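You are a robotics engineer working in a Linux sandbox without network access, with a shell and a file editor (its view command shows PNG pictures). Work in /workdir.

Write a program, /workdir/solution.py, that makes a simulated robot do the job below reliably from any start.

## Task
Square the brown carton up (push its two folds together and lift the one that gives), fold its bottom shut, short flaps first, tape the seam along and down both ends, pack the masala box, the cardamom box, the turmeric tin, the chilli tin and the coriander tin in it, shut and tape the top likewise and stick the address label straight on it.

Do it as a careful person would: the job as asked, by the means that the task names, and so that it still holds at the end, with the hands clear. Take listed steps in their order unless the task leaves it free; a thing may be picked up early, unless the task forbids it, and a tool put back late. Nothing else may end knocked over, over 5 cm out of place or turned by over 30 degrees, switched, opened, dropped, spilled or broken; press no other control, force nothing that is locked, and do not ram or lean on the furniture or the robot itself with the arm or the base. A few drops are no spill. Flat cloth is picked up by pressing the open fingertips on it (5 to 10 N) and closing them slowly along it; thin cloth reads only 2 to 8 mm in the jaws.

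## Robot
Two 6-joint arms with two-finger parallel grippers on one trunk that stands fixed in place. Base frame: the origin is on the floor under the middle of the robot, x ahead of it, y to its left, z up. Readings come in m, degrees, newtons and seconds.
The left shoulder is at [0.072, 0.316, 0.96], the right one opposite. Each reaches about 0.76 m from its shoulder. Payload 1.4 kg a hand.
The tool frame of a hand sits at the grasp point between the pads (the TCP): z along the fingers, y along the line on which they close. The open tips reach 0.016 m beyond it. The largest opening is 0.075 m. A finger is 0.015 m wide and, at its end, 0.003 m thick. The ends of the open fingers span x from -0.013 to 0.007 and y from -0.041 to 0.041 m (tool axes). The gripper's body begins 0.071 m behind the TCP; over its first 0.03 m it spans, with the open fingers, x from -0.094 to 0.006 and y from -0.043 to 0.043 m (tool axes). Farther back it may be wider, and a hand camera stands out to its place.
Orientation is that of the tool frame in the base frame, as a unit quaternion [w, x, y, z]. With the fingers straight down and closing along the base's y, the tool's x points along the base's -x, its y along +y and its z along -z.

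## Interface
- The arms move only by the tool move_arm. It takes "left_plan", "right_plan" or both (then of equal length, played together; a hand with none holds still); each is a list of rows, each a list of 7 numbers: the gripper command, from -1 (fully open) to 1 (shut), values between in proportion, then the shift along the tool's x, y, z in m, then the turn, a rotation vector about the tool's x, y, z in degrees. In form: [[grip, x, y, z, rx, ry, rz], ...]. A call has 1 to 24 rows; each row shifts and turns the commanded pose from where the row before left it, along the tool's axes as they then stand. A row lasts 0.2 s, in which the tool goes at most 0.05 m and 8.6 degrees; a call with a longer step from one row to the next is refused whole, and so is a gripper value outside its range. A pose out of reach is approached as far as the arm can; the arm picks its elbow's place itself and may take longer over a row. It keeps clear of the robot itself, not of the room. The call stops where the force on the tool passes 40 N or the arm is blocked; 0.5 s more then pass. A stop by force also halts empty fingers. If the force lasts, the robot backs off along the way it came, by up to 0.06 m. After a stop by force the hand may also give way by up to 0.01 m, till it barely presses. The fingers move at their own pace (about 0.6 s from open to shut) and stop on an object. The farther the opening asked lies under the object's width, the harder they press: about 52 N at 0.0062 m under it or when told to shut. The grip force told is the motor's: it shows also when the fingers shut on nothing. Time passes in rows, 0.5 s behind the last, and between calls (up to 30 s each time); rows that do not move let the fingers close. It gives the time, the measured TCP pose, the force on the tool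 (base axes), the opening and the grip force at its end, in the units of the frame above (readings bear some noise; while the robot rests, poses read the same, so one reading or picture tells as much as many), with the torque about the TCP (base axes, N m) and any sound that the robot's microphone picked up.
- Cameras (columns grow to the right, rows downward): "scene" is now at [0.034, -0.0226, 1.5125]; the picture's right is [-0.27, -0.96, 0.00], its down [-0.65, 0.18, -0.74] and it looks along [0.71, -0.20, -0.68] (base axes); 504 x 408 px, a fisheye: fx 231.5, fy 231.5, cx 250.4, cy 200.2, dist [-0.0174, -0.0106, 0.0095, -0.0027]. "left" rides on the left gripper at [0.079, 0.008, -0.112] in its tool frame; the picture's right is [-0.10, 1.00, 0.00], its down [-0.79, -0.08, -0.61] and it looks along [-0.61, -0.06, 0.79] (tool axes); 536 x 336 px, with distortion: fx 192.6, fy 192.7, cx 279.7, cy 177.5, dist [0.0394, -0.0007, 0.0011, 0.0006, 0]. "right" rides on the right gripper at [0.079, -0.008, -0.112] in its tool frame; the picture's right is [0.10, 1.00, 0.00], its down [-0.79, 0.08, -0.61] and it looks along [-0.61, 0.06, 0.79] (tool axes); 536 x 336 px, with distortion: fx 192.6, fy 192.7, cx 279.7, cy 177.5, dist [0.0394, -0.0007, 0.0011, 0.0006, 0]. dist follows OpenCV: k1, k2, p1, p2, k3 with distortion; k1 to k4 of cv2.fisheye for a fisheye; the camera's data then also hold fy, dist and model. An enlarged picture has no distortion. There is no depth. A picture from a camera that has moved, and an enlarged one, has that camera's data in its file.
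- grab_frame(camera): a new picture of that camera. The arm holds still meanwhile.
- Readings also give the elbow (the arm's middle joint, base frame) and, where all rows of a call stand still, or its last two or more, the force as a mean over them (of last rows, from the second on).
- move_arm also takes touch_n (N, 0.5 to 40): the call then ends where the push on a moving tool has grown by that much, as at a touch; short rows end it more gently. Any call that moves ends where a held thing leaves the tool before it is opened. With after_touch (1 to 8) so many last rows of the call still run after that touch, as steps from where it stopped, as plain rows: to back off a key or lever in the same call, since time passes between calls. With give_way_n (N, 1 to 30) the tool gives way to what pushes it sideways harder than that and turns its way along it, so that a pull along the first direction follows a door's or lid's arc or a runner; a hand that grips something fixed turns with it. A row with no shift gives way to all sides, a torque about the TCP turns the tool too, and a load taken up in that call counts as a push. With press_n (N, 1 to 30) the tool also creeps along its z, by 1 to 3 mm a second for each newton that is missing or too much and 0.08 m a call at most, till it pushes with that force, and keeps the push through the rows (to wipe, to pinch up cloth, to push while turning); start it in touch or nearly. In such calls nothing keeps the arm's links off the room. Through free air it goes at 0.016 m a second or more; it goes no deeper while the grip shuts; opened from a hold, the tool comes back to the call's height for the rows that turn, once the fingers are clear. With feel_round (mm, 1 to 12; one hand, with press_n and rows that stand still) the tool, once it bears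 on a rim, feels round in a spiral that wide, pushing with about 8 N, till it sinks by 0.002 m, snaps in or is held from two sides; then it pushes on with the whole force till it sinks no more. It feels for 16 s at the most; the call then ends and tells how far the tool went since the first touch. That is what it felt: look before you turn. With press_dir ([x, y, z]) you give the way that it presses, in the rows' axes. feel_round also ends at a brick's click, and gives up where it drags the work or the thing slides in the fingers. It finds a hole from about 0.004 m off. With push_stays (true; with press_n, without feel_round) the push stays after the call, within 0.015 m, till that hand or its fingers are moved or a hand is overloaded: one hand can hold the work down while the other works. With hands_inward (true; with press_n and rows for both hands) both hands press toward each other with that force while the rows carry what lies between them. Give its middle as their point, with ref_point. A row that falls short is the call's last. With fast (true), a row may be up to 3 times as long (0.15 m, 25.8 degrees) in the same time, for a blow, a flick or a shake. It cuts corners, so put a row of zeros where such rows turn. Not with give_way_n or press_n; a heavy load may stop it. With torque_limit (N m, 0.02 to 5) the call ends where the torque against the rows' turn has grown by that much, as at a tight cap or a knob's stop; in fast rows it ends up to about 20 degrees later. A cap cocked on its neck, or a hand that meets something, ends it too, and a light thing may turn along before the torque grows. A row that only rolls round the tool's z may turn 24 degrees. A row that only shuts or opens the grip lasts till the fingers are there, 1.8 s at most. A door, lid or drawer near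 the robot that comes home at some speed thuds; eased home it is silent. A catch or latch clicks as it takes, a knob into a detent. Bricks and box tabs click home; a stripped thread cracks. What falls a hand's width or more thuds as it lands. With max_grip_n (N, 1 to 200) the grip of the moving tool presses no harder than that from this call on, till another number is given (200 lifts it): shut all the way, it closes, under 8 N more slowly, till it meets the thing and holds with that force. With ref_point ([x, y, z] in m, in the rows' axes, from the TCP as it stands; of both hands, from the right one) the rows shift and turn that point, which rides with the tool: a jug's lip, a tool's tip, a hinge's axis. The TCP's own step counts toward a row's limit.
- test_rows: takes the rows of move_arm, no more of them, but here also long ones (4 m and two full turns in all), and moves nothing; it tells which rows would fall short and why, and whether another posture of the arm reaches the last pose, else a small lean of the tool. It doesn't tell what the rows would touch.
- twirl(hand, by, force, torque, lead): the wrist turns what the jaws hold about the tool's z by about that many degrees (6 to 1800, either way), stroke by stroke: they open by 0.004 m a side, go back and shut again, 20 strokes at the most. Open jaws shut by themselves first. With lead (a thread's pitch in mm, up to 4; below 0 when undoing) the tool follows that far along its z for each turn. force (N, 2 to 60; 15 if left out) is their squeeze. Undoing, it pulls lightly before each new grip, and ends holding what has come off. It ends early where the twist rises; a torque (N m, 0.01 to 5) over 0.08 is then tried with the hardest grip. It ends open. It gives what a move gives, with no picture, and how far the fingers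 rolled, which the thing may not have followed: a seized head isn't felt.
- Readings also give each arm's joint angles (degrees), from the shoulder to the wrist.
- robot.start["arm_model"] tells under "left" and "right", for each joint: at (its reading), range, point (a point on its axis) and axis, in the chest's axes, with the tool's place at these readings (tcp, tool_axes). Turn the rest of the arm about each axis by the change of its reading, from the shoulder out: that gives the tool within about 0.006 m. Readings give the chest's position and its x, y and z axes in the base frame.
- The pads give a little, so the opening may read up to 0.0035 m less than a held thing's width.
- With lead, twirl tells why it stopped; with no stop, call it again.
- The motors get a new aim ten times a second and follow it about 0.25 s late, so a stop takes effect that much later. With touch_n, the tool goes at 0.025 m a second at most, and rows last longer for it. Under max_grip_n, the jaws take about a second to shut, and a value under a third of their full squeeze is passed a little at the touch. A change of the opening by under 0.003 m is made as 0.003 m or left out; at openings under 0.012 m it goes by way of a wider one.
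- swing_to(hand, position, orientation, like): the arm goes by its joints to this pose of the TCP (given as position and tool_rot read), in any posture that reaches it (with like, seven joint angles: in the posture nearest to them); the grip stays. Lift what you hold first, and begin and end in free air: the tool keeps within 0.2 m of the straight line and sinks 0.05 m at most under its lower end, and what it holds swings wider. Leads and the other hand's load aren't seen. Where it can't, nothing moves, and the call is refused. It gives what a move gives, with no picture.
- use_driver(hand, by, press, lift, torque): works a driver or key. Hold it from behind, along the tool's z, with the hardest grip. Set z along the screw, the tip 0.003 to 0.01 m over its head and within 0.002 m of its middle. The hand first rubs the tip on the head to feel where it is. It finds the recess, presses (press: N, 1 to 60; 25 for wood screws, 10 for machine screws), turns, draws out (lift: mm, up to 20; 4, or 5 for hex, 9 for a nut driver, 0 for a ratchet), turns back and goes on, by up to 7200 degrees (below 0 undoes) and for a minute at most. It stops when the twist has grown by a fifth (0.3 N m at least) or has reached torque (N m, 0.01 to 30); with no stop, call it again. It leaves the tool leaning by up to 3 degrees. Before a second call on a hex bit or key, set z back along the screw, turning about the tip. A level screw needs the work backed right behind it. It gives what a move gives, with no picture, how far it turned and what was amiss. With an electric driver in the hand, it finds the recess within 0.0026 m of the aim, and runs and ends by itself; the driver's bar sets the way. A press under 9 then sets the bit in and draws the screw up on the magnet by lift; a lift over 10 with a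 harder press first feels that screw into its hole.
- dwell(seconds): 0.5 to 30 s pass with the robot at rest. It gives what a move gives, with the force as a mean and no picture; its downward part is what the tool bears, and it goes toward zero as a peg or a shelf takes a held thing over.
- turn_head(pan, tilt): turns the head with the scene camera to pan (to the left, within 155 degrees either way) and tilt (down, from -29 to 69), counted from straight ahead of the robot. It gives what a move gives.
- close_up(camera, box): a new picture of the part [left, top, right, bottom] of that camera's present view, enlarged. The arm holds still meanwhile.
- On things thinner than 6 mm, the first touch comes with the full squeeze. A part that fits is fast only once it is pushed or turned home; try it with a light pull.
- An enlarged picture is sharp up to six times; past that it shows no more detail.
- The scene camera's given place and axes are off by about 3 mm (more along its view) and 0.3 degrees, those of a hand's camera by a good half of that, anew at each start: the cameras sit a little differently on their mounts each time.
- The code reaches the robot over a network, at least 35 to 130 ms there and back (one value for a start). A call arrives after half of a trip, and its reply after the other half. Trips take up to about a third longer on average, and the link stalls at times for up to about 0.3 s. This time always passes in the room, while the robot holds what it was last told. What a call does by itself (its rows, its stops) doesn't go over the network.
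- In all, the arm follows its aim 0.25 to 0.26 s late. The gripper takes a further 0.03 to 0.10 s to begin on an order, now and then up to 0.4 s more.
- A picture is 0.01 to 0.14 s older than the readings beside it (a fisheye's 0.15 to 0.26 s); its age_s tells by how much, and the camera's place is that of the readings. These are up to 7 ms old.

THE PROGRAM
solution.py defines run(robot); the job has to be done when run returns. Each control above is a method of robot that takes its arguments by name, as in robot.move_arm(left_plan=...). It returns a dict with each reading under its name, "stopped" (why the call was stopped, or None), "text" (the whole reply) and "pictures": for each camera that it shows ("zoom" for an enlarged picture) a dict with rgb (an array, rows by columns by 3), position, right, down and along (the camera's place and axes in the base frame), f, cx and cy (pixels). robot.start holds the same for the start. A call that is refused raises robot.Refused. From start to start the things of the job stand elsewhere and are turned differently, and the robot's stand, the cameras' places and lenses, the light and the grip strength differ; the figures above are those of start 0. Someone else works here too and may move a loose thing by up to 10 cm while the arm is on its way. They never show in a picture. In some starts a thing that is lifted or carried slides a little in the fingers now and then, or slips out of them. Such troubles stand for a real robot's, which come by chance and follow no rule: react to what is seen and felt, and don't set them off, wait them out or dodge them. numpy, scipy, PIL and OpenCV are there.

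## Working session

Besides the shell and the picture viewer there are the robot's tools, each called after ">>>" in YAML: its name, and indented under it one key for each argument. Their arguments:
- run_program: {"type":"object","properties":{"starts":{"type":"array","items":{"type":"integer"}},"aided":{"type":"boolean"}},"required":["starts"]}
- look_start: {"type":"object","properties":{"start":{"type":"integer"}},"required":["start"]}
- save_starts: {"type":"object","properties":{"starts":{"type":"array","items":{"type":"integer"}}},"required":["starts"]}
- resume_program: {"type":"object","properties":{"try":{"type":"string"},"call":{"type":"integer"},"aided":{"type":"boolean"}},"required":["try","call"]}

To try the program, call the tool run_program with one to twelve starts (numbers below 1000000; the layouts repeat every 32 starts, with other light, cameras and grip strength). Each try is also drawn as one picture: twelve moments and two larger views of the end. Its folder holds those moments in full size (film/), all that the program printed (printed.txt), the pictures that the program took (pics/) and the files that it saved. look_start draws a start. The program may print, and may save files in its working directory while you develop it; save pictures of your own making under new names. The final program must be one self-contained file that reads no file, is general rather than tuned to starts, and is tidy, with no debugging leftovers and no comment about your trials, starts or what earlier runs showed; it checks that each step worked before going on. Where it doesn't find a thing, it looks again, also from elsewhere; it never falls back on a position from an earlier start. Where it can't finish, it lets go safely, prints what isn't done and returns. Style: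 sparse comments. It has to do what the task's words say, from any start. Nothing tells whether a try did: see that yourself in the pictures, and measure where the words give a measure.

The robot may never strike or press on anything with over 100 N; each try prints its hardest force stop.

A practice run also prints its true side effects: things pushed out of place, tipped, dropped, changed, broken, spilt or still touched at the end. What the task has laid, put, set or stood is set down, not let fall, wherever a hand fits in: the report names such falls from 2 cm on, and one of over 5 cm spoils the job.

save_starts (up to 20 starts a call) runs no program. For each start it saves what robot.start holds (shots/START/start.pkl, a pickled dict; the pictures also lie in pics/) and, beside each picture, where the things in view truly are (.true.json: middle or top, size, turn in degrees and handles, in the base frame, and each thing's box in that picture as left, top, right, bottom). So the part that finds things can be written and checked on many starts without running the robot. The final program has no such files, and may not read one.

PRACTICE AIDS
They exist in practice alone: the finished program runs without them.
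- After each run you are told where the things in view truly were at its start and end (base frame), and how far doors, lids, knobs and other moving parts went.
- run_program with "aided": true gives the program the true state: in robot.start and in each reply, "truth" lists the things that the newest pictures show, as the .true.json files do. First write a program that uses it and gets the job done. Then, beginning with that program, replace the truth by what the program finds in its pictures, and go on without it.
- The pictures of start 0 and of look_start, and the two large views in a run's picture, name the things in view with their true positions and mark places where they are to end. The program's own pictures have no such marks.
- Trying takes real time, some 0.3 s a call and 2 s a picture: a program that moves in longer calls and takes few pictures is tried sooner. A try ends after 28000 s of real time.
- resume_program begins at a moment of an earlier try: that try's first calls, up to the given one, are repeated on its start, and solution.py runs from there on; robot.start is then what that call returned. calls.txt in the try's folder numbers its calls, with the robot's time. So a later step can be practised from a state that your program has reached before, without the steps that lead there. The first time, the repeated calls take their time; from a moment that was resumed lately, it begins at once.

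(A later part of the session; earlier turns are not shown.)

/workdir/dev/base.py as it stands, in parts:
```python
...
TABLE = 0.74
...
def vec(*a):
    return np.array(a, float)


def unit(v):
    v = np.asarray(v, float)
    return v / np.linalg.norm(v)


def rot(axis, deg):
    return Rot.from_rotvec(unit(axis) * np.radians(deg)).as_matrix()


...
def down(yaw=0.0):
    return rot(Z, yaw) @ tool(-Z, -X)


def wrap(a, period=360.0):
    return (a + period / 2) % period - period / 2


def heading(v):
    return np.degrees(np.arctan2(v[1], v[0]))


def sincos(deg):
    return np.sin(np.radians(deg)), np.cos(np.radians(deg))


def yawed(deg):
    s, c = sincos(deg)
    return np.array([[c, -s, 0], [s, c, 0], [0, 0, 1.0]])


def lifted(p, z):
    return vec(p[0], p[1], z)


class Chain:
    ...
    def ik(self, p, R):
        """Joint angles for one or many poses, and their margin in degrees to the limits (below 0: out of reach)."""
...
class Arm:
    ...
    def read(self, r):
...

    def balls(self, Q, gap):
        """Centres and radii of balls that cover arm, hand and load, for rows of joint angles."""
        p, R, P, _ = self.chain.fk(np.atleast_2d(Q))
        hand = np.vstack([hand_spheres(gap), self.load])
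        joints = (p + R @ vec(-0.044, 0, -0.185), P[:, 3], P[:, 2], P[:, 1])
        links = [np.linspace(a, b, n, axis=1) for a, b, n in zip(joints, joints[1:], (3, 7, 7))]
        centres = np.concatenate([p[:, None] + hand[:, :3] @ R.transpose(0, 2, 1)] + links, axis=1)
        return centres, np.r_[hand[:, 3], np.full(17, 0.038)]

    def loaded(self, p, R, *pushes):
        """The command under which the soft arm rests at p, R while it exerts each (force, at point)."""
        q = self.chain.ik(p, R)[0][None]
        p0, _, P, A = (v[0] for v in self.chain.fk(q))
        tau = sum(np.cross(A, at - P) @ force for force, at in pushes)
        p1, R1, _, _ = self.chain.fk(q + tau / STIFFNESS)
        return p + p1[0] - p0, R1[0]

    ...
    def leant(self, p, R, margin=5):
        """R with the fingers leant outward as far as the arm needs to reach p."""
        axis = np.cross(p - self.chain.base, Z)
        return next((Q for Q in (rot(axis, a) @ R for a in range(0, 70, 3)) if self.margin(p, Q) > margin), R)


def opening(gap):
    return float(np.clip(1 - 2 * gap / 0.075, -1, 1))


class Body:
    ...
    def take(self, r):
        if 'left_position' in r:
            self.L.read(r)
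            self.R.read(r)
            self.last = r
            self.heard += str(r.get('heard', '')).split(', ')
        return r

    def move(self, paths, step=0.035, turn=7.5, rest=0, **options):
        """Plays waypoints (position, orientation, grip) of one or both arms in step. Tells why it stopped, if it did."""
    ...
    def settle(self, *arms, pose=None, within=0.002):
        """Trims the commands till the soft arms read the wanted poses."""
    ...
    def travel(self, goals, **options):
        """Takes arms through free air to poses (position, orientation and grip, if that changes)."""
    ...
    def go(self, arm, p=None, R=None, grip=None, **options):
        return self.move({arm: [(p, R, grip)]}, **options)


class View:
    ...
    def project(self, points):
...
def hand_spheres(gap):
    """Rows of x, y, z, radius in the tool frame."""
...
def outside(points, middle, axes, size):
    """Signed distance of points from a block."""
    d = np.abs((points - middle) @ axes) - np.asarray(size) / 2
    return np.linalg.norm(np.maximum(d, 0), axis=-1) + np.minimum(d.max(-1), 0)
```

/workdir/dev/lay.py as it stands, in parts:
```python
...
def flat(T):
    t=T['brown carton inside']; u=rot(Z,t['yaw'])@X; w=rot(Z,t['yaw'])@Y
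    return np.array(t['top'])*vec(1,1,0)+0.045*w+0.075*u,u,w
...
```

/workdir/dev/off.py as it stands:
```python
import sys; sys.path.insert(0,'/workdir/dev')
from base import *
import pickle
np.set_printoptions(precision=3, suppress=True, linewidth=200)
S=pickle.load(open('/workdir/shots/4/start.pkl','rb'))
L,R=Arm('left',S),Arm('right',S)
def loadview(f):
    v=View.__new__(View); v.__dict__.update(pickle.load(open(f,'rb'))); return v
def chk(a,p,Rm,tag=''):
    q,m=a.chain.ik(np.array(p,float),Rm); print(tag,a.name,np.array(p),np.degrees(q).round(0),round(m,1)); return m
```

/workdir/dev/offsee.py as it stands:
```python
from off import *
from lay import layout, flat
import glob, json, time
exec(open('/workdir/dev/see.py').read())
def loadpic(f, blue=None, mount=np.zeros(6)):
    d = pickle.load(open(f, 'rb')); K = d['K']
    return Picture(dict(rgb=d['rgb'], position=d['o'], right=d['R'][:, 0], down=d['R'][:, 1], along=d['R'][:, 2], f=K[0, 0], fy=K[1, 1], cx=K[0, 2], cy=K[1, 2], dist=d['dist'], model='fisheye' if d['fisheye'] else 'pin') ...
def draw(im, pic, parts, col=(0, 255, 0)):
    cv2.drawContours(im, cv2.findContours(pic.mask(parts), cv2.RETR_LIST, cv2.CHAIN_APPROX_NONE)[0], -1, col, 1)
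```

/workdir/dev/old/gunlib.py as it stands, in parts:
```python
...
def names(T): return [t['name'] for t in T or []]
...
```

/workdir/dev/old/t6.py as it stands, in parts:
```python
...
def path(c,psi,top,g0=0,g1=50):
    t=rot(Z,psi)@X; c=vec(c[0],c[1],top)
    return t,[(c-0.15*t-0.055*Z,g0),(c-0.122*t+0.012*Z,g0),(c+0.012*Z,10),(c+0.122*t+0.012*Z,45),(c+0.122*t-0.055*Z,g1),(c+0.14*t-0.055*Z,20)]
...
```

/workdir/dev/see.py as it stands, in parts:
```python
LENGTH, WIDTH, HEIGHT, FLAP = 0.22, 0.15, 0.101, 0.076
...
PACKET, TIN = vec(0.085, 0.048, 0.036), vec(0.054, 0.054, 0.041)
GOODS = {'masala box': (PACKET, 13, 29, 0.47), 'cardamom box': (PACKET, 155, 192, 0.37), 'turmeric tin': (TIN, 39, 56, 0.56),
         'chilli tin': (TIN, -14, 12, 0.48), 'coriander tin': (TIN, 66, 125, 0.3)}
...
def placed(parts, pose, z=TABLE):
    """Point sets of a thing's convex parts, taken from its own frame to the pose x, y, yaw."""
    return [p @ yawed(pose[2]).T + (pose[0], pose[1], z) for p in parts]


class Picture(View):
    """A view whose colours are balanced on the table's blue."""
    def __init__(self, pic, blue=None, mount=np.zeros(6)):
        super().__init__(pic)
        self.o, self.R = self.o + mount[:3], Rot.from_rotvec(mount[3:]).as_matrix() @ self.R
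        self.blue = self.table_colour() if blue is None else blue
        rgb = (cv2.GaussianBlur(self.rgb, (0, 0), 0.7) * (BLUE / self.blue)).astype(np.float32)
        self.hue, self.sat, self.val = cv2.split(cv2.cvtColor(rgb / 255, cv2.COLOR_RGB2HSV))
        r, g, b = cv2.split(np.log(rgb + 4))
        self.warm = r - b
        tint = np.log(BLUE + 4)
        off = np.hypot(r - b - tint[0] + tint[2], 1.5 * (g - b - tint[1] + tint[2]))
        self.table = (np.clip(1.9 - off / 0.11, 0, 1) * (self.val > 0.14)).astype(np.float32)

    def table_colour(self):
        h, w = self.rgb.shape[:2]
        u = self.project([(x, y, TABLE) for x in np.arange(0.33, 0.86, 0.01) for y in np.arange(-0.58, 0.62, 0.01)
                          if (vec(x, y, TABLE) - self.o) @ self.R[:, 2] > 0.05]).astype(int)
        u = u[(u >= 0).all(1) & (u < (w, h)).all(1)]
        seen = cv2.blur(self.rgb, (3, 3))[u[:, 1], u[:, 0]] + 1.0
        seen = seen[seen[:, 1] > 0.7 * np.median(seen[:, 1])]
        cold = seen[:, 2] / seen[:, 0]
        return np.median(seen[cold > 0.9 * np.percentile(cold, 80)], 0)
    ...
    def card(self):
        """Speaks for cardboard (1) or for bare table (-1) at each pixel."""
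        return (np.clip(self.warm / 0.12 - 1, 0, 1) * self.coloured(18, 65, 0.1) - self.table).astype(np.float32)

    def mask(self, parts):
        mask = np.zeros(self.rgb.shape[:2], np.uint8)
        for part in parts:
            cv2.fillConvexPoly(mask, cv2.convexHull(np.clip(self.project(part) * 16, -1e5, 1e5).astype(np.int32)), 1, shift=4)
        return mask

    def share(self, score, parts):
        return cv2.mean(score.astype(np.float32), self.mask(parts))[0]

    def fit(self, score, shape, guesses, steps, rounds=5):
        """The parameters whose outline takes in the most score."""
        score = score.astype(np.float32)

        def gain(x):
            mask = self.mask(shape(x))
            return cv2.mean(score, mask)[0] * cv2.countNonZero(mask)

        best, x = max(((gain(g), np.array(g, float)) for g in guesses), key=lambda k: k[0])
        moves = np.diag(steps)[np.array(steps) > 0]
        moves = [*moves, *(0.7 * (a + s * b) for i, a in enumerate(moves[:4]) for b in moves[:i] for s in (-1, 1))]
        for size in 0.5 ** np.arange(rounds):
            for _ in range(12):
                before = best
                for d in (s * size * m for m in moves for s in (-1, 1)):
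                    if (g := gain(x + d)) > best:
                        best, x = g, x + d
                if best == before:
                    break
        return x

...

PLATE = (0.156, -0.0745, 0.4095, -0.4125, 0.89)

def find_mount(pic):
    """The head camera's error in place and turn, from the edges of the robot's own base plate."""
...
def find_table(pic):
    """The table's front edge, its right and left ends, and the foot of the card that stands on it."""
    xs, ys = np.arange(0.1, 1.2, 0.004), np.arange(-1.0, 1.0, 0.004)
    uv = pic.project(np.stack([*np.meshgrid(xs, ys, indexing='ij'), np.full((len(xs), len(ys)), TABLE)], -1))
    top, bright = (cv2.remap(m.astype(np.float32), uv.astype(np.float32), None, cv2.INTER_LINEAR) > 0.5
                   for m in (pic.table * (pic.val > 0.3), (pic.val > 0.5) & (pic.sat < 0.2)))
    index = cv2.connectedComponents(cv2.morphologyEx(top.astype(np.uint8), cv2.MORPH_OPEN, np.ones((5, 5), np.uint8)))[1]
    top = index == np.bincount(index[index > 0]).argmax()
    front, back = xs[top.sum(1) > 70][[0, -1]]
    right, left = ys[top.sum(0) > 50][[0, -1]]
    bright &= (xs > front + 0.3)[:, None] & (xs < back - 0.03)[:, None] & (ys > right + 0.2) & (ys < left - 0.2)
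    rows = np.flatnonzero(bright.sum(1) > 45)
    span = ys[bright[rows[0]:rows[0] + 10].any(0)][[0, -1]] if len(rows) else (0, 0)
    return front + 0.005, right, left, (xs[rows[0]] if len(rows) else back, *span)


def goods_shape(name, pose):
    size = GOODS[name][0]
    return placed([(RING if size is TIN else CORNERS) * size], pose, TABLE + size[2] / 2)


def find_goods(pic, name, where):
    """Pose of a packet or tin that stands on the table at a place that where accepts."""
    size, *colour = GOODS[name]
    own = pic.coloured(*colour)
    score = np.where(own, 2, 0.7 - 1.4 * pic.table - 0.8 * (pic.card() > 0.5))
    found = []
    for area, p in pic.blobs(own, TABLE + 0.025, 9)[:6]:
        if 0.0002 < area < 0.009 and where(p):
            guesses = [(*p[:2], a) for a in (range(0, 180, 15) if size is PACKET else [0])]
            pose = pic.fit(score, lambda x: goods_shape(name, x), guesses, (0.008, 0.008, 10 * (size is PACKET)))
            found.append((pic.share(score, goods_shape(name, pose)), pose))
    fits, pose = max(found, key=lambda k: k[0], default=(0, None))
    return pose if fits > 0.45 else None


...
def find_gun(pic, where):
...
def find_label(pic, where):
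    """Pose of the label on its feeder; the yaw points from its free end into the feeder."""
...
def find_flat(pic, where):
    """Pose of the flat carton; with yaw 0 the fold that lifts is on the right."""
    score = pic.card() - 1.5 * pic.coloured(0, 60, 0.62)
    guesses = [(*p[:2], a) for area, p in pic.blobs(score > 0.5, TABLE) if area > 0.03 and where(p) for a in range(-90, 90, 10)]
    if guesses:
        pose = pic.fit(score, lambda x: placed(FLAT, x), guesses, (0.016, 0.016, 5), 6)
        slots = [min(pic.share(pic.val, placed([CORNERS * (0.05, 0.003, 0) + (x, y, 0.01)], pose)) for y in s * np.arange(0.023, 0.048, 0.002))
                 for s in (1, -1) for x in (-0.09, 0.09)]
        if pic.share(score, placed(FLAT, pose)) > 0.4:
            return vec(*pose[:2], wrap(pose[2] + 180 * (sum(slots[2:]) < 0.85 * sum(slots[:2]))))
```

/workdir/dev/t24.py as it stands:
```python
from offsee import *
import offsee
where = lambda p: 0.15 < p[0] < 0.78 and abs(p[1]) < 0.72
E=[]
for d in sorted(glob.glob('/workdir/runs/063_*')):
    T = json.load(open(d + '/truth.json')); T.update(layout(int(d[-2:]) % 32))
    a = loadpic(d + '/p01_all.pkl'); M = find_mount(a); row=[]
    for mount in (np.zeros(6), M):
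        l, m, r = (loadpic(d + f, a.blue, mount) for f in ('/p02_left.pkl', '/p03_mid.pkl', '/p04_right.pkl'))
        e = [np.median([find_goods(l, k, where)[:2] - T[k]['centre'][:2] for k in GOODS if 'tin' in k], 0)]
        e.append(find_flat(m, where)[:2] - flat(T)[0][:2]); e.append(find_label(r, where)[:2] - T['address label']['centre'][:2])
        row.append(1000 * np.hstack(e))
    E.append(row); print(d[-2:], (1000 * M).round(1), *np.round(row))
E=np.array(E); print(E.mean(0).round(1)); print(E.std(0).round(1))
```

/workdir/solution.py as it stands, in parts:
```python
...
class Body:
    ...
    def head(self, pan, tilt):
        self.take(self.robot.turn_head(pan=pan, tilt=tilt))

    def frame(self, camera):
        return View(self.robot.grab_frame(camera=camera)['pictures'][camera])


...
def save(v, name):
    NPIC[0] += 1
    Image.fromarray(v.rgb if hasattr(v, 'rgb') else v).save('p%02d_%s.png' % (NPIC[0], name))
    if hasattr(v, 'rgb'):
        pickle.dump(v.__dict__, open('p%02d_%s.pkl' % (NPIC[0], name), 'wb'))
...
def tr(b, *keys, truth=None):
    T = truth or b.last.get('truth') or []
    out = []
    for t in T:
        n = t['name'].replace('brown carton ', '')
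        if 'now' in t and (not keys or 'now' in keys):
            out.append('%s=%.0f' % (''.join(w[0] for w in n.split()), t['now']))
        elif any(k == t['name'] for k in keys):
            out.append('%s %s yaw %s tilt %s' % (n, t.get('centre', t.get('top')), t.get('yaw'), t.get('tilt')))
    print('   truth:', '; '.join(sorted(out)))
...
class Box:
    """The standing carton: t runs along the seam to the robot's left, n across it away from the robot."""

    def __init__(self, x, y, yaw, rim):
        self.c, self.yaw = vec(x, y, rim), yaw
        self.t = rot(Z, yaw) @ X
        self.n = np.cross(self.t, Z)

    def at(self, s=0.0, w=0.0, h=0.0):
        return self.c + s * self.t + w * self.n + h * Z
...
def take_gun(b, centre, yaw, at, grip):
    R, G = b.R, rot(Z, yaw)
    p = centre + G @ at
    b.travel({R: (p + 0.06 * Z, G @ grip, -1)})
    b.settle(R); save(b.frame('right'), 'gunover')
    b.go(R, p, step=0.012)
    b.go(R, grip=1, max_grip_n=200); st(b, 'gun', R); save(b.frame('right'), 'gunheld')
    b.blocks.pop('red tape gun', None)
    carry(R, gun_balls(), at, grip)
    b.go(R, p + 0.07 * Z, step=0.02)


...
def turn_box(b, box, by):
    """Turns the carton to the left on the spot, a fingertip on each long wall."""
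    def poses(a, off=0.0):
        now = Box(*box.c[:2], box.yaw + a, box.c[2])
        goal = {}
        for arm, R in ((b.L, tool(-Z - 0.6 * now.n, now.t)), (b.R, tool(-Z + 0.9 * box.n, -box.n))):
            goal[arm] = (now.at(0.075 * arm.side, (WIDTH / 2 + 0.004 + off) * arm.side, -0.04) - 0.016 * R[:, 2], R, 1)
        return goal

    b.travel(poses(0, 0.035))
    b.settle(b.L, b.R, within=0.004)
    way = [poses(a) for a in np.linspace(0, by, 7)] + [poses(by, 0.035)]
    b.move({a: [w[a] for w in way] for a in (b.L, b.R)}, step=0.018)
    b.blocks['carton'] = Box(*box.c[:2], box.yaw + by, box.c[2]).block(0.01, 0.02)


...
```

```bash
cd /workdir/dev; python3 - <<'E'
s=open('see.py').read()
s=s.replace("PLATE = (0.156, -0.0745, 0.4095, -0.4125, 0.89)","PLATE = (0.156, -0.0745, 0.412, -0.409, 0.89)")
s=s.replace('''        self.table = (np.clip(1.9 - off / 0.11, 0, 1) * (self.val > 0.14)).astype(np.float32)
''','''        self.table = (np.clip(1.9 - off / 0.11, 0, 1) * (self.val > 0.14)).astype(np.float32)
        self.free = np.ones(self.val.shape, np.float32)

    def cover(self, centres, radii):
        """Leaves out of all fits what these balls hide."""
        depth = (centres - self.o) @ self.R[:, 2]
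        for uv, r, d in zip(self.project(centres), radii, depth):
            if d > 0.03:
                cv2.circle(self.free, [int(v) for v in np.clip(uv, -5000, 5000)], int(self.K[0, 0] * r / d), 0, -1)
''')
s=s.replace('''        return cv2.mean(score.astype(np.float32), self.mask(parts))[0]
''','''        return cv2.mean(score.astype(np.float32), self.mask(parts) & (self.free > 0))[0]
''')
s=s.replace('''        score = score.astype(np.float32)

        def gain''','''        score = score.astype(np.float32) * self.free

        def gain''')
a=s.index("    top, bright = ("); b=s.index("def goods_shape")
s=s[:a]+'''    top, pale = (cv2.remap(m.astype(np.float32), uv.astype(np.float32), None, cv2.INTER_LINEAR) > 0.5
                 for m in (pic.table * (pic.val > 0.3), (pic.val > 0.35) & (pic.sat < 0.2) & (pic.table < 0.3)))
    index = cv2.connectedComponents(cv2.morphologyEx(top.astype(np.uint8), cv2.MORPH_OPEN, np.ones((5, 5), np.uint8)))[1]
    top = index == np.bincount(index[index > 0]).argmax()
    front, back = xs[top.sum(1) > 70][[0, -1]]
    right, left = ys[top.sum(0) > 50][[0, -1]]
    pale &= (xs > front + 0.3)[:, None] & (xs < back - 0.03)[:, None] & (ys > right + 0.2) & (ys < left - 0.2)
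    rows = np.flatnonzero(pale.sum(1) > 45)
    span = ys[pale[rows[0]:rows[0] + 10].sum(0) > 2][[0, -1]] if len(rows) else (0, 0)
    return front + 0.005, right, left, (xs[rows[0]] if len(rows) else back, *span)


'''+s[b:]
s=s.replace("score = np.where(own, 2, 0.7 - 1.4 * pic.table - 0.8 * (pic.card() > 0.5))","score = np.where(own, 2, 0.7 * (pic.val > 0.3) - 1.4 * pic.table - 0.8 * (pic.card() > 0.5))")
s+='''

def tube_shape(pose):
    """The carton on its long wall, with the short walls raised by pose[3]; x, y and yaw are those that it had when flat."""
    s, c = sincos(pose[3])
    ends = ((LENGTH + WIDTH) / 2, (WIDTH - LENGTH) / 2)
    return placed([np.array([(x, y - up * WIDTH * c + 0.0015 * np.sign(y), up * (WIDTH * s + 0.004))
                             for x in (-HEIGHT / 2 - FLAP, HEIGHT / 2 + FLAP) for y in ends for up in (0, 1)])], pose)


def find_tube(pic, near):
    score = pic.card()
    guesses = [(near[0], near[1] + d, near[2], a) for d in (-0.03, 0, 0.03) for a in range(2, 140, 12)]
    pose = pic.fit(score, tube_shape, guesses, (0.012, 0.012, 4, 6))
    return pose if pic.share(score, tube_shape(pose)) > 0.5 else None
'''
open('see.py','w').write(s)
E
cat > job.py <<'E'


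class Failed(Exception):
    pass


BENCH = (0.44, 0.02, 155.0)


class Box:
    """The standing carton: t runs along the seam to the robot's left, n across it away from the robot."""

    def __init__(self, x, y, yaw, rim):
        self.c, self.yaw = vec(x, y, rim), yaw
        self.t = yawed(yaw) @ X
        self.n = np.cross(self.t, Z)

    def at(self, s=0.0, w=0.0, h=0.0):
        return self.c + s * self.t + w * self.n + h * Z

    def block(self, above, around=0.0):
        high = self.c[2] + above - TABLE
        return [(self.at(h=above - high / 2), yawed(self.yaw), vec(LENGTH + around, WIDTH + around, high))]


def slab(pose, size, shift=(0, 0, 0)):
    """The block of a thing that stands on the table."""
    return vec(*pose[:2], TABLE + size[2] / 2) + yawed(pose[2]) @ shift, yawed(pose[2]), np.array(size)


def fingertip(arm, tip, R, push=None):
    """Waypoint that puts the shut fingers' tip there, pushing with that force."""
    p = tip - 0.016 * R[:, 2]
    return (*((p, R) if push is None else arm.loaded(p, R, (push, tip))), 1)


class Bench(Body):
    """Knows where things are on the table."""

    def __init__(self, robot):
        super().__init__(robot)
        self.goods = {}
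        self.gun = self.label = self.flat = None

    def rest(self, *arms):
        for a in arms or (self.L, self.R):
            p = vec(0.06, 0.44 * a.side, 0.95)
            if np.linalg.norm(a.p - p) > 0.04:
                self.fly({a: (p, down(90 * a.side))})

    def fly(self, goals, **options):
        if why := self.travel(goals, **options):
            raise Failed(f'an arm was stopped on its way ({why})')

    def look(self, at, half=80):
        """An enlarged picture from the head."""
        u = np.clip(self.whole.project(at), half, np.array(self.whole.rgb.shape[1::-1]) - half)
        reply = self.robot.close_up(camera='scene', box=[float(v) for v in (*(u - half), *(u + half))])
        pic = Picture(reply['pictures']['zoom'], self.whole.blue, self.mount)
        for a in (self.L, self.R):
            centres, radii = a.balls(a.q, a.gap, loaded=False)
            pic.cover(centres[0], radii + 0.01)
        shot(self, pic, reply)  #D
        return pic

    def glance(self, arm):
        reply = self.robot.grab_frame(camera=arm.name)
        pic = Picture(reply['pictures'][arm.name])
        shot(self, pic, reply)  #D
        return pic

    def on_table(self, p):
        x, low, high = self.card
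        return self.edge - 0.02 < p[0] < (x - 0.01 if low - 0.02 < p[1] < high + 0.02 else 0.85) and self.ends[0] < p[1] < self.ends[1]

    def survey(self):
        self.blocks['unseen'] = [slab((0.6, 0, 0), (0.8, 1.5, 0.09)), slab((0.8, 0, 0), (0.3, 0.6, 0.3)), slab((0.3, -0.72, 0), (1.5, 0.2, 1))]
        self.take(self.robot.turn_head(pan=0, tilt=58))
        self.rest()
        frame = self.robot.grab_frame(camera='scene')['pictures']['scene']
        self.mount = find_mount(View(frame))
        self.whole = Picture(frame, mount=self.mount)
        shot(self, self.whole)  #D
        self.edge, *self.ends, self.card = find_table(self.whole)
        x, low, high = self.card
        del self.blocks['unseen']
        self.blocks['card'] = [slab((x + 0.06, (low + high) / 2, 0), (0.12, high - low, 0.3))]
        self.blocks['wall'] = [slab((0.3, self.ends[0] - 0.12, 0), (1.5, 0.2, 1))]
        print('table', round(self.edge, 3), np.round(self.ends, 3), np.round(self.card, 3), (1000 * self.mount).round(1))  #D
        self.see_goods(*GOODS)
        self.see_tools()
        self.see_flat()
        self.gun_home = self.gun

    def search(self, what, places, find):
        """Looks at one place after the other till find makes something of the picture."""
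        for at, half in places:
            if (found := find(self.look(vec(*at, TABLE + 0.03), half))) is not None:
                return found
            self.rest()
        raise Failed(f'{what} is not to be seen')

    def note(self, name, pose):
        size = GOODS[name][0]
        self.goods[name] = pose
        self.blocks[name] = [slab(pose, size)] if size is PACKET else [slab((*pose[:2], a), size * (1, 0.45, 1)) for a in (0, 60, 120)]

    def see_goods(self, *names):
        missing = list(names)

        def find(pic):
            for name in list(missing):
                if (pose := find_goods(pic, name, lambda p: self.on_table(p) and p[1] > -0.12)) is not None:
                    err(self, name, pose)  #D
                    self.note(name, pose)
                    missing.remove(name)
            return None if missing else True

        self.search('one of the goods', (((0.42, 0.33), 100), ((0.35, 0.5), 65), ((0.6, 0.3), 65), ((0.45, 0.05), 80)), find)

    def note_gun(self, pose):
        self.gun = pose
        self.blocks['gun'] = [slab(pose, (0.112, 0.112, 0.058), (0.037, 0.0085, 0)), slab(pose, (0.14, 0.026, 0.042), (-0.084, -0.0178, 0)),
                              slab(pose, (0.08, 0.05, 0.058), (0.115, -0.038, 0))]

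    def see_tools(self):
        def find(pic):
            gun, label = find_gun(pic, self.on_table), find_label(pic, lambda p: self.on_table(p) and p[1] < -0.1)
            if gun is not None and label is not None:
                err(self, 'red tape gun', gun), err(self, 'address label', label)  #D
                self.note_gun(gun)
                self.label = label
                self.blocks['feeder'] = [slab(label, (0.12, 0.118, 0.075), (0.026, 0, 0)), slab(label, (0.114, 0.076, 0.075))]
                return True

        self.search('the tape gun or the label', (((0.42, -0.35), 85), ((0.45, -0.35), 115)), find)

    def see_flat(self):
        self.flat = self.search('the flat carton', (((0.42, 0.04), 85), ((0.45, 0.04), 115)), lambda pic: find_flat(pic, self.on_table))
        self.blocks['carton'] = [slab(self.flat, (0.253, 0.37, 0.012))]
        err(self, 'flat', self.flat)  #D


GRASP_Z = TABLE + 0.028


class Handler(Bench):
    """Picks up and sets down the packets and tins with the left hand."""

    def best_pose(self, p, R, cost, gap, ignore, clear=0.012):
        """Index of the cheapest of these left-hand poses that is in reach, also from above, and has room."""
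        L = self.L
        q, margin = L.chain.ik(p, R)
        ok = np.flatnonzero(np.minimum(margin, L.margin(p + 0.05 * Z, R)) > 4)
        cost = cost + np.abs(q[:, 5]) * 0.6
        ok = ok[np.argsort(cost[ok])][:400]
        if len(ok):
            room = self.room(L, q[ok], gap, ignore=('table', 'carton', *ignore))
            if room.max() > 0:
                return ok[np.argmin(cost[ok] + 300 * np.maximum(clear - room, 0) + 50 * (room < 0))]

    def grasp(self, name, pitches, rolls=(0,)):
        """Orientation in which to take it, and its turn against the hand; None if there is none."""
        pose = self.goods[name]
        p = vec(*pose[:2], GRASP_Z)
        if GOODS[name][0] is TIN:
            yaws = [(heading(p - self.L.chain.base) + a, 0) for a in range(-90, 91, 15)]
        else:
            yaws = [(pose[2] + k + a, abs(a) / 7) for k in (0, 180) for a in (0, -11, 11, -22, 22)]
        ways = [(yawed(y) @ rot(Y, -a) @ rot(X, r) @ down(), c + abs(a - pitches[0]) / 10 + abs(r) / 4, a)
                for y, c in yaws for a in pitches for r in rolls]
        R, cost, pitch = (np.array(v) for v in zip(*ways))
        k = self.best_pose(np.tile(p, (len(R), 1)), R, cost, 0.075, (name,))
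        return None if k is None else (R[k], pitch[k])

    def pick(self, name, pitches, rolls=(0,)):
        """Lifts it a little. Gives the hand's orientation and pitch, or None where it can't be taken from where it is."""
        L = self.L
        for _ in range(4):
            if (way := self.grasp(name, pitches, rolls)) is None:
                return None
            aim = vec(*self.goods[name][:2], GRASP_Z)
            self.fly({L: (aim + 0.05 * Z, way[0], -1)})
            self.settle(L, within=0.004)
            pose = find_goods(self.glance(L), name, lambda p: np.linalg.norm((p - aim)[:2]) < 0.16)
            print('hover', name, way[1], pose is not None and ((1000 * (pose[:2] - aim[:2])).round(), round(wrap(pose[2] - self.goods[name][2], 180))))  #D
            if pose is None or np.linalg.norm(pose[:2] - aim[:2]) > 0.018 or abs(wrap(pose[2] - self.goods[name][2], 180)) > 15:
                self.rest(L)
                self.see_goods(*self.goods)
                continue
            across = unit(way[0][:, 1] * (1, 1, 0))
            off = lifted(pose - aim, 0)
            aim = aim + 0.5 * off + 0.5 * across * (off @ across)
            if not self.go(L, aim, step=0.014):
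                self.go(L, grip=1, max_grip_n=25)
                held = L.gap
                st(self, 'grip', L)  #D
                if 0.03 < held < 0.06 and not self.go(L, aim + 0.05 * Z, step=0.025) and L.gap > held - 0.008:
                    del self.blocks[name]
                    L.load = np.array([[x, 0, 0.004, 0.026] for x in (-0.02, 0.02)])
                    return way
            self.go(L, grip=-1)
            self.go(L, aim + 0.06 * Z)
            self.rest(L)
            self.see_goods(*self.goods)
        raise Failed(f'the {name} could not be picked up')

    def put(self, p, gap=0.075):
        self.go(self.L, p, step=0.012, rest=1)
        st(self, 'put', self.L)  #D
        self.go(self.L, grip=opening(gap))
        self.L.load = np.zeros((0, 4))

    def set_aside(self, name, zones):
        """Moves it to a free place near the left arm that lies in none of the zones."""
        L = self.L
        old = self.goods[name]
        way = self.pick(name, range(0, 60, 8), (0, -12, 12))
        if way is None:
            raise Failed(f'the {name} is out of reach')
        spots = np.array([(x, y, GRASP_Z) for x in np.arange(self.edge + 0.045, 0.6, 0.015) for y in np.arange(0.3, self.ends[1] - 0.05, 0.015)])
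        size = 0.03 if GOODS[name][0] is TIN else 0.045
        spots = spots[np.min([outside(spots, *k) for k in zones], axis=0) > size]
        apart = np.min([np.full(len(spots), 1.0)] + [outside(spots, *k) for n in self.goods if n != name for k in self.blocks[n]], axis=0) - size
        reach = np.linalg.norm((spots - L.chain.base)[:, :2], axis=1)
        cost = 100 * np.maximum(0.04 - apart, 0) + 40 * np.maximum(reach - (0.44 if size < 0.04 else 0.5), 0) + 1e3 * (apart < 0.008)
        cost += 3 * np.linalg.norm(spots[:, :2] - old[:2], axis=1) + 40 * np.maximum(0.27 - reach, 0)
        ahead = heading(np.cross(way[0][:, 1], Z))
        ways = [(spots[k], yawed(y - ahead) @ way[0], cost[k], y) for k in np.argsort(cost)[:40]
                for y in heading(spots[k] - L.chain.base) + vec(0, -20, 20, -40, 40)]
        p, R, cost, yaw = (np.array(v) for v in zip(*ways))
        load, L.load = L.load, L.load[:0]
        k = self.best_pose(p, R, cost, 0.075, ())
        L.load = load
        if k is None:
            self.put(vec(*old[:2], GRASP_Z))
            raise Failed(f'there is no free place for the {name}')
        if not self.travel({L: (p[k] + 0.05 * Z, R[k])}):
            self.settle(L, within=0.004)
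            self.put(p[k] - 0.001 * Z)
            self.note(name, vec(*p[k, :2], yaw[k] * (size > 0.04)))
            self.go(L, p[k] + 0.06 * Z)
        elif L.gap > 0.03:
            raise Failed(f'the arm was stopped with the {name}')
        else:
            L.load = L.load[:0]
            self.rest(L)
            self.see_goods(*self.goods)

    def clear(self, zones):
        for _ in range(9):
            inside = [n for n, pose in self.goods.items() if min(outside(goods_shape(n, pose)[0], *k).min() for k in zones) < -0.004]
            if not inside:
                return
            self.set_aside(min(inside, key=lambda n: (self.grasp(n, range(0, 60, 8), (0, -12, 12)) is None, -self.goods[n][1])), zones)
        raise Failed('the goods could not be moved out of the way')


BENCH_ZONE = slab((0.41, 0.035, 0), (0.42, 0.47, 0.2))


class Squarer(Handler):
    """Makes a standing tube of the flat carton."""

    def flat_goal(self):
        return vec(max(0.39, self.edge + 0.085), max(self.gun[1] + 0.28, 0.0), 0)

    def flat_zones(self):
        goal = self.flat_goal()
        way = [self.flat + (goal - self.flat) * (min(2 * s, 1), min(2 * s, 1), s) for s in np.linspace(0, 1, 9)]
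        return [BENCH_ZONE, slab(goal, (0.15, 0.16, 0.2), (0.04, 0.25, 0)), slab(goal, (0.29, 0.49, 0.2), (0, 0.025, 0)),
                *(slab(pose, (0.28, 0.4, 0.2)) for pose in way)]

    def slide_flat(self):
        """Draws the flat carton in front of the robot, under a fingertip of each hand."""
        arms = (self.L, self.R)
        for _ in range(5):
            off = self.flat_goal() - self.flat
            if abs(off[0]) < 0.02 and -0.012 < -off[1] < 0.025 and abs(off[2]) < 6:
                return
            self.clear(self.flat_zones())
            by = np.clip(off[2], -42, 42)

            def tips(s, h=0.0, force=0.0):
                way = {}
                for a in arms:
                    tip = lifted(self.flat + off * min(1.6 * s, 1), TABLE + 0.008 + h) + yawed(by * (s - 0.5)) @ vec(-0.03, 0.095 * a.side, 0)
                    way[a] = fingertip(a, tip, a.leant(lifted(tip, TABLE + 0.08), down()), -force * Z)
                return way

            self.fly(tips(0, 0.04))
            self.settle(*arms, within=0.004)
            self.move({a: [w] for a, w in tips(0, 0, 9).items()}, step=0.014)
            st(self, 'press')  #D
            way = [tips(s, 0, 9) for s in np.linspace(0, 1, 6)[1:]] + [tips(1, 0.05)]
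            self.move({a: [w[a] for w in way] for a in arms}, step=0.016)
            self.rest()
            self.see_flat()
        raise Failed('the flat carton could not be drawn into reach')

    def see_tube(self, near):
        self.tube = self.search('the carton', ((near[:2] + (0.02, 0.05), 85), (near[:2], 115)), lambda pic: find_tube(pic, near))
        s, c = sincos(self.tube[3])
        self.blocks['carton'] = [slab(self.tube, (0.253, LENGTH + WIDTH * abs(c), WIDTH * s + 0.005), (0, 0.075 - 0.075 * c, 0))]
        err(self, 'tube', self.tube)  #D

    def backstop(self, pose, force, off=0.0, h=0.0):
        """The left fingertip on the table at the fold that stays down."""
        F = yawed(pose[2])
        tip = vec(*pose[:2], TABLE + h) + F @ vec(0, 0.187 + off, 0)
        return fingertip(self.L, tip, F @ rot(X, -48) @ rot(Y, -5) @ down(), F @ vec(0, -force, -8 * (h == 0)))

    def lift_fold(self, tilt, squeeze):
        """Pushes the folds together and raises the right one."""
        L, R, pose = self.L, self.R, self.flat
        F = yawed(pose[2])
        fold = vec(*pose[:2], TABLE) - 0.187 * F[:, 1]

        def push(force, inward, up, lean, onto=0.0):
            tip = fold + F @ vec(0, inward, up)
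            return fingertip(R, tip, R.leant(tip + 0.016 * Z, F @ rot(X, lean) @ rot(Y, -5) @ down()), F @ vec(0, force, -onto))

        self.fly({L: self.backstop(pose, 0, 0.018, 0.03), R: push(0, -0.016, 0.04, 6)})
        self.settle(L, R)
        self.move({L: [self.backstop(pose, 0, 0.018)], R: [push(0, -0.016, 0, tilt, 4)]}, step=0.01, rest=1)
        self.move({L: [self.backstop(pose, 7)], R: [push(7, 0, 0, tilt, 2)]}, step=0.006, rest=1)
        st(self, 'touch')  #D
        first = R.p + 0.016 * R.R[:, 2]
        fold = fold + F[:, 1] * ((first - fold) @ F[:, 1])
        pose = pose + F[:, 1] * ((L.p + 0.016 * L.R[:, 2] - fold) @ F[:, 1] - 0.374)
        self.move({L: [self.backstop(pose, f) for f in (14, squeeze, squeeze, squeeze)],
                   R: [push(14, 0, 0.015, tilt), push(squeeze, 0, 0.02, tilt), push(squeeze, 0, 0.022, tilt + 6), push(squeeze, 0, 0.025, tilt + 12)]},
                  step=0.005, turn=2, rest=1)
        st(self, 'squeezed'), tr(self, 'now', 'brown carton')  #D

        def arc(angle, force):
            s, c = sincos(angle)
            return push(force, WIDTH * (1 - c), WIDTH * s - 0.004, 10)

        self.move({L: [self.backstop(pose, 8)] * 2, R: [arc(22, 9), arc(38, 8)]}, step=0.012, rest=1)
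        inward = (R.p + 0.016 * R.R[:, 2] - first) @ F[:, 1]
        st(self, 'raised'), tr(self, 'now', 'brown carton'), print('inward', inward)  #D
        angles = (55, 72, 88, 72, 55, 40)
        self.move({L: [self.backstop(pose, 5)] * len(angles), R: [arc(a, 4) for a in angles]}, step=0.018)
        tr(self, 'now', 'brown carton')  #D
        self.move({L: [self.backstop(pose, 0, 0.015, 0.004), self.backstop(pose, 0, 0.05, 0.07)], R: [push(0, -0.01, 0.075, 10), push(0, -0.02, 0.16, 10)]}, step=0.02)

    def overbend(self, most):
        """Shears the tube past square, so that it springs back to square."""
        L, R, pose = self.L, self.R, self.tube
        F = yawed(pose[2])

        def hook(angle, h=0.0, back=0.0, push=(0, 0, 0)):
            s, c = sincos(angle)
            corner = vec(*pose[:2], TABLE) + F @ vec(0, -0.037 - WIDTH * c - back, WIDTH * s + 0.0065 + h)
            Rh = R.leant(corner, F @ rot(X, 20) @ rot(Y, -10) @ down())
            return (*R.loaded(corner - 0.002 * Rh[:, 2] + 0.021 * Rh[:, 1], Rh, (F @ push, corner)), opening(0.042))

        start = min(pose[3], 100)
        self.fly({L: self.backstop(pose, 0, 0.025, 0.03), R: hook(start, 0.035, 0.012)})
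        self.settle(L, R, within=0.004)
        self.move({L: [self.backstop(pose, 0, 0.02), self.backstop(pose, 3)], R: [hook(start, 0, 0.012), hook(start, 0, 0.004)]}, step=0.01)
        angles = np.linspace(start, 100, 5)[1:]
        self.move({L: [self.backstop(pose, 3)] * 4, R: [hook(a, push=(0, 3, -np.interp(a, (45, 90), (0, 5)))) for a in angles]}, step=0.014, rest=1)
        st(self, 'hooked'), tr(self, 'now', 'brown carton')  #D
        self.move({L: [self.backstop(pose, 0, 0.04, 0.03), self.backstop(pose, 0, 0.13, 0.12)]})
        self.rest(L)
        self.move({R: [hook(a, push=(0, 2, -5)) for a in np.linspace(100, most, 5)[1:]]}, step=0.014, rest=2)
        st(self, 'over', R), tr(self, 'now', 'brown carton')  #D
        self.move({R: [hook(120), hook(100, 0.004), hook(80, 0.01), hook(75, 0.05, 0.03)]}, step=0.016)

    def square(self):
        self.clear(self.flat_zones())
        for tilt, squeeze in ((-4, 24), (-8, 27), (0, 27), (-4, 30)):
            self.slide_flat()
            self.lift_fold(tilt, squeeze)
            self.rest()
            self.see_tube(self.flat)
            if self.tube[3] > 15:
                break
            self.see_flat()
        else:
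            raise Failed('the carton does not open')
        for most in (146, 152, 156):
            self.overbend(most)
            self.rest()
            self.see_tube(self.tube)
            if self.tube[3] > 80:
                return
        raise Failed('the carton does not stay square')
E
python3 - <<'E'
s=open('/workdir/dev/base.py').read()
s=s.replace("def balls(self, Q, gap):","def balls(self, Q, gap, loaded=True):").replace("hand = np.vstack([hand_spheres(gap), self.load])","hand = np.vstack([hand_spheres(gap), self.load[:None if loaded else 0]])")
open('/workdir/dev/base.py','w').write(s)
E
cat > dbg.py <<'E'

# ---- development helpers ----
from PIL import Image
import pickle, time, glob, copy, sys
np.set_printoptions(precision=4, suppress=True, linewidth=200)
NPIC = [0]
def shot(b, v, reply=None):
    NPIC[0] += 1
    f = sys._getframe(2); names = []
    while f and len(names) < 1:
        if f.f_code.co_name not in ('search', 'find', '<lambda>', 'look', 'glance'): names.append(f.f_code.co_name)
        f = f.f_back
    name = 'p%03d_%s' % (NPIC[0], names[0])
    Image.fromarray(v.rgb).save(name + '.png')
    if reply and reply.get('truth'): b.last['truth'] = reply['truth']
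    d = {k: getattr(v, k) for k in ('o', 'R', 'K', 'fisheye', 'dist', 'blue')}
    d.update(truth=reply and reply.get('truth'), q=(b.L.q, b.R.q), gap=(b.L.gap, b.R.gap), free=np.packbits(v.free > 0))
    pickle.dump(d, open(name + '.pkl', 'wb'))
def st(b, tag, *arms):
    for a in arms or (b.L, b.R):
        print('  ', tag, a.name[0], 't%.0f' % b.last['t'], a.p.round(3), 'e', (1000 * (a.p - a.cp)).round().astype(int), 'F', a.force.round().astype(int), 'gap %.1f' % (1000 * a.gap))
def tr(b, *keys):
    out = []
    for t in b.last.get('truth') or []:
        n = t['name'].replace('brown carton ', '')
        if 'now' in t and 'now' in keys: out.append('%s=%.0f' % (''.join(w[0] for w in n.split()), t['now']))
        elif t['name'] in keys: out.append('%s %s %s tilt %s' % (n, t.get('centre', t.get('top')), t.get('yaw'), t.get('tilt')))
    print('   truth:', ' '.join(sorted(out)))
def thing(b, name):
    for t in b.last.get('truth') or []:
        if t['name'] == name: return t
def err(b, name, pose):
    t = thing(b, name if name not in ('flat', 'tube', 'box') else 'brown carton'); more = ''
    if not t: return print('seen', name, np.round(pose, 3))
    c, yaw = np.array(t['centre']), t['yaw']
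    if name in ('flat', 'tube'):
        yaw += 90; c = c - 0.075 * yawed(yaw) @ Y
        w = thing(b, 'brown carton left wall') or thing(b, 'brown carton right wall'); more = w and w['now']
    if name == 'address label': yaw += 90
    if name == 'box':
        d = min((s * 0.0765 * yawed(yaw) @ Y for s in (1, -1)), key=lambda d: np.linalg.norm((c + d)[:2] - pose[:2])); c = c + d; more = t['tilt']
    e = (1000 * (pose[:2] - c[:2])).round()
    if 'box' in name[1:] or 'tin' in name:
        if np.abs(e).max() < 4 and ('tin' in name or abs(wrap(pose[2] - yaw, 180)) < 6): return
    print('seen', name, np.round(pose, 3), 'err', e, round(wrap(pose[2] - yaw, 180), 1), more)
_take = Body.take
_KNOWN = ('stopped', 'text', 'truth', 'pictures', 'chest', 'head pan', '_position', '_tool_rot', '_contact_force', '_mean force', '_wrist_torque', '_finger_gap', '_gripper_force', '_joint angles', '_elbow', 'joints allow', 'stops so far')
def _logtake(self, r):
    for k in r:
        if k != 't' and not any(s in k for s in _KNOWN): print('   [t=%s] %s: %s' % (r.get('t'), k, r[k]))
    if r.get('stopped'): print('   [t=%s] STOP %s' % (r.get('t'), r['stopped']))
    return _take(self, r)
Body.take = _logtake
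_route = Body.route
def _logroute(self, arm, goal, gap, **k):
    way = _route(self, arm, goal, gap, **k)
    Q = np.vstack([np.linspace(a, b, 2 + int(np.abs(b - a).max() / 0.07)) for a, b in zip(way, way[1:])])
    r = self.room(arm, Q, gap)
    if r.min() < min(r[0], r[-1], 0.015) - 0.006 or r[-1] < -0.004: print('   TIGHT route', arm.name, r[[0, r.argmin(), -1]].round(3), sys._getframe(3).f_code.co_name)
    return way
Body.route = _logroute
class Counted:
    def __init__(self, robot): self.__dict__.update(real=robot, n=0)
    def __getattr__(self, k):
        v = getattr(self.real, k)
        if k in ('start', 'Refused'): return v
        def call(*a, **kw):
            self.n += 1
            return v(*a, **kw)
        return call
def _key(b): return np.r_[b.last['t'] * 0.002, b.L.p, b.R.p]
def mark(b, name):
    b.go(b.R)
    d = {k: v for k, v in b.__dict__.items() if k not in ('robot', 'L', 'R', 'last', 'whole', 'box')}
    d['whole'] = {k: getattr(b.whole, k) for k in ('o', 'R', 'K', 'fisheye', 'dist', 'blue', 'rgb')}
    if getattr(b, 'box', None): d['box'] = (*b.box.c[:2], b.box.yaw, b.box.c[2])
    arms = [{k: getattr(x, k) for k in ('cp', 'cR', 'sent', 'trim', 'twist', 'grip', 'load')} for x in (b.L, b.R)]
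    pickle.dump((_key(b), name, d, arms, b.robot.n), open('mark_%03d_%s.pkl' % (b.robot.n, name), 'wb'))
    print('== %s @%d t=%.0f cpu=%.0f' % (name, b.robot.n, b.last['t'], time.process_time()))
def resume(b):
    b.robot = Counted(b.robot)
    if b.last['t'] < 0.5: return None
    best = min(((np.abs(m[0] - _key(b)).sum(), i, m) for i, m in enumerate(pickle.load(open(f, 'rb')) for f in sorted(glob.glob('/workdir/runs/*/mark_*.pkl'))[::-1][:500])), key=lambda k: (round(k[0], 3), k[1]))
    _, name, d, arms, b.robot.n = best[2]
    w = Picture.__new__(Picture); w.__dict__.update(d['whole']); d['whole'] = w
    if 'box' in d: d['box'] = Box(*d['box'])
    b.__dict__.update(d)
    for x, s in zip((b.L, b.R), arms): x.__dict__.update(s)
    print('resumed after', name, round(best[0], 4))
    return name
def stages(b, names, last=None):
    done = resume(b)
    for name in names[names.index(done) + 1 if done else 0:]:
        try: getattr(b, name)()
        except Failed as e:
            print('FAILED', name, e); b.look(vec(0.42, 0, 0.8), 110); tr(b, 'now', 'brown carton'); return
        mark(b, name)
        if name == last: return
E
cat > mk.sh <<'E'
#!/bin/bash
cd /workdir/dev; cat base.py see.py job.py dbg.py "$@" > /workdir/solution.py; python3 -m py_compile /workdir/solution.py; python3 -m pyflakes /workdir/solution.py 2>/dev/null
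E
cat > e1.py <<'E'
def run(robot):
    stages(Squarer(robot), ['survey', 'square'])
E
./mk.sh e1.py; python3 t24.py | tail -4; python3 - <<'E'
import sys; sys.path.insert(0,'/workdir/dev')
from offsee import *
for d in sorted(glob.glob('/workdir/runs/063_*')):
    print(d[-2:], np.hstack(find_table(loadpic(d + '/p01_all.pkl'))).round(3))
E
```

```text
[[ 1.6  3.7  0.4  1.   0.5  0.3]
 [ 0.1  1.8 -1.  -0.5 -1.3  0.1]]
[[3.  3.1 2.8 2.8 3.3 4.5]
 [1.1 0.7 1.1 0.6 0.9 0.5]]
32 [ 0.329 -0.688  0.7    0.768 -0.2    0.216]
33 [ 0.237 -0.644  0.76   0.672 -0.052  0.492]
34 [ 0.281 -0.596  0.796  0.704 -0.128  0.448]
37 [ 0.281 -0.696  0.7    0.76  -0.256  0.276]
41 [ 0.185 -0.696  0.7    0.644 -0.28   0.16 ]
45 [ 0.325 -0.64   0.756  0.64  -0.188  0.18 ]
47 [ 0.241 -0.744  0.644  0.684 -0.332  0.248]
49 [ 0.285 -0.752  0.652  0.6   -0.24   0.268]
53 [ 0.193 -0.592  0.796  0.664 -0.032  0.44 ]
56 [ 0.185 -0.752  0.64   0.676 -0.16   0.276]
61 [ 0.197 -0.636  0.752  0.676 -0.16   0.276]
63 [ 0.281 -0.744  0.656  0.756 -0.184  0.244]
```

```bash
cd /workdir/dev; python3 - <<'E'
s=open('see.py').read()
a=s.index("    top, pale = ("); b=s.index("def goods_shape")
s=s[:a]+'''    top = cv2.remap((pic.table * (pic.val > 0.25)).astype(np.float32), uv.astype(np.float32), None, cv2.INTER_LINEAR) > 0.5
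    index = cv2.connectedComponents(cv2.morphologyEx(top.astype(np.uint8), cv2.MORPH_OPEN, np.ones((3, 3), np.uint8)))[1]
    top = index == np.bincount(index[index > 0]).argmax()
    front, back = xs[top.sum(1) > 70][[0, -1]]
    right, left = ys[top.sum(0) > 50][[0, -1]]
    seen_to = (top * xs[:, None]).max(0)
    hidden = (seen_to < back - 0.08) & (ys > right + 0.1) & (ys < left - 0.1)
    if hidden.sum() < 20:
        return front + 0.005, right, left, (back, 0.0, 0.01)
    foot = np.percentile(seen_to[hidden], 40)
    return front + 0.005, right, left, (foot, *ys[hidden & (seen_to < foot + 0.015)][[0, -1]])


'''+s[b:]
open('see.py','w').write(s)
E
./mk.sh e1.py; python3 - <<'E'
import sys; sys.path.insert(0,'/workdir/dev')
from offsee import *
for d in sorted(glob.glob('/workdir/runs/063_*')):
    print(d[-2:], np.hstack(find_table(loadpic(d + '/p01_all.pkl'))).round(3))
E
```

```text
32 [ 0.325 -0.688  0.7    0.764 -0.192  0.1  ]
33 [ 0.237 -0.644  0.76   0.672  0.016  0.292]
34 [ 0.281 -0.596  0.796  0.72  -0.132  0.14 ]
37 [ 0.281 -0.696  0.7    0.752 -0.252  0.168]
41 [ 0.185 -0.696  0.7    0.64  -0.276  0.104]
45 [ 0.325 -0.64   0.756  0.788 -0.152  0.272]
47 [ 0.237 -0.744  0.644  0.68  -0.328 -0.06 ]
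49 [ 0.281 -0.752  0.652  0.748 -0.264  0.168]
53 [ 0.193 -0.592  0.796  0.659 -0.032  0.344]
56 [ 0.185 -0.752  0.64   0.672 -0.152  0.272]
61 [ 0.197 -0.636  0.752  0.672 -0.16   0.268]
63 [ 0.281 -0.744  0.656  0.752 -0.18   0.232]
```

```bash
cd /workdir/dev; sed -i 's/(seen_to < foot + 0.015)/(seen_to < foot + 0.045)/' see.py; ./mk.sh e1.py
```

```text
(no output)
```

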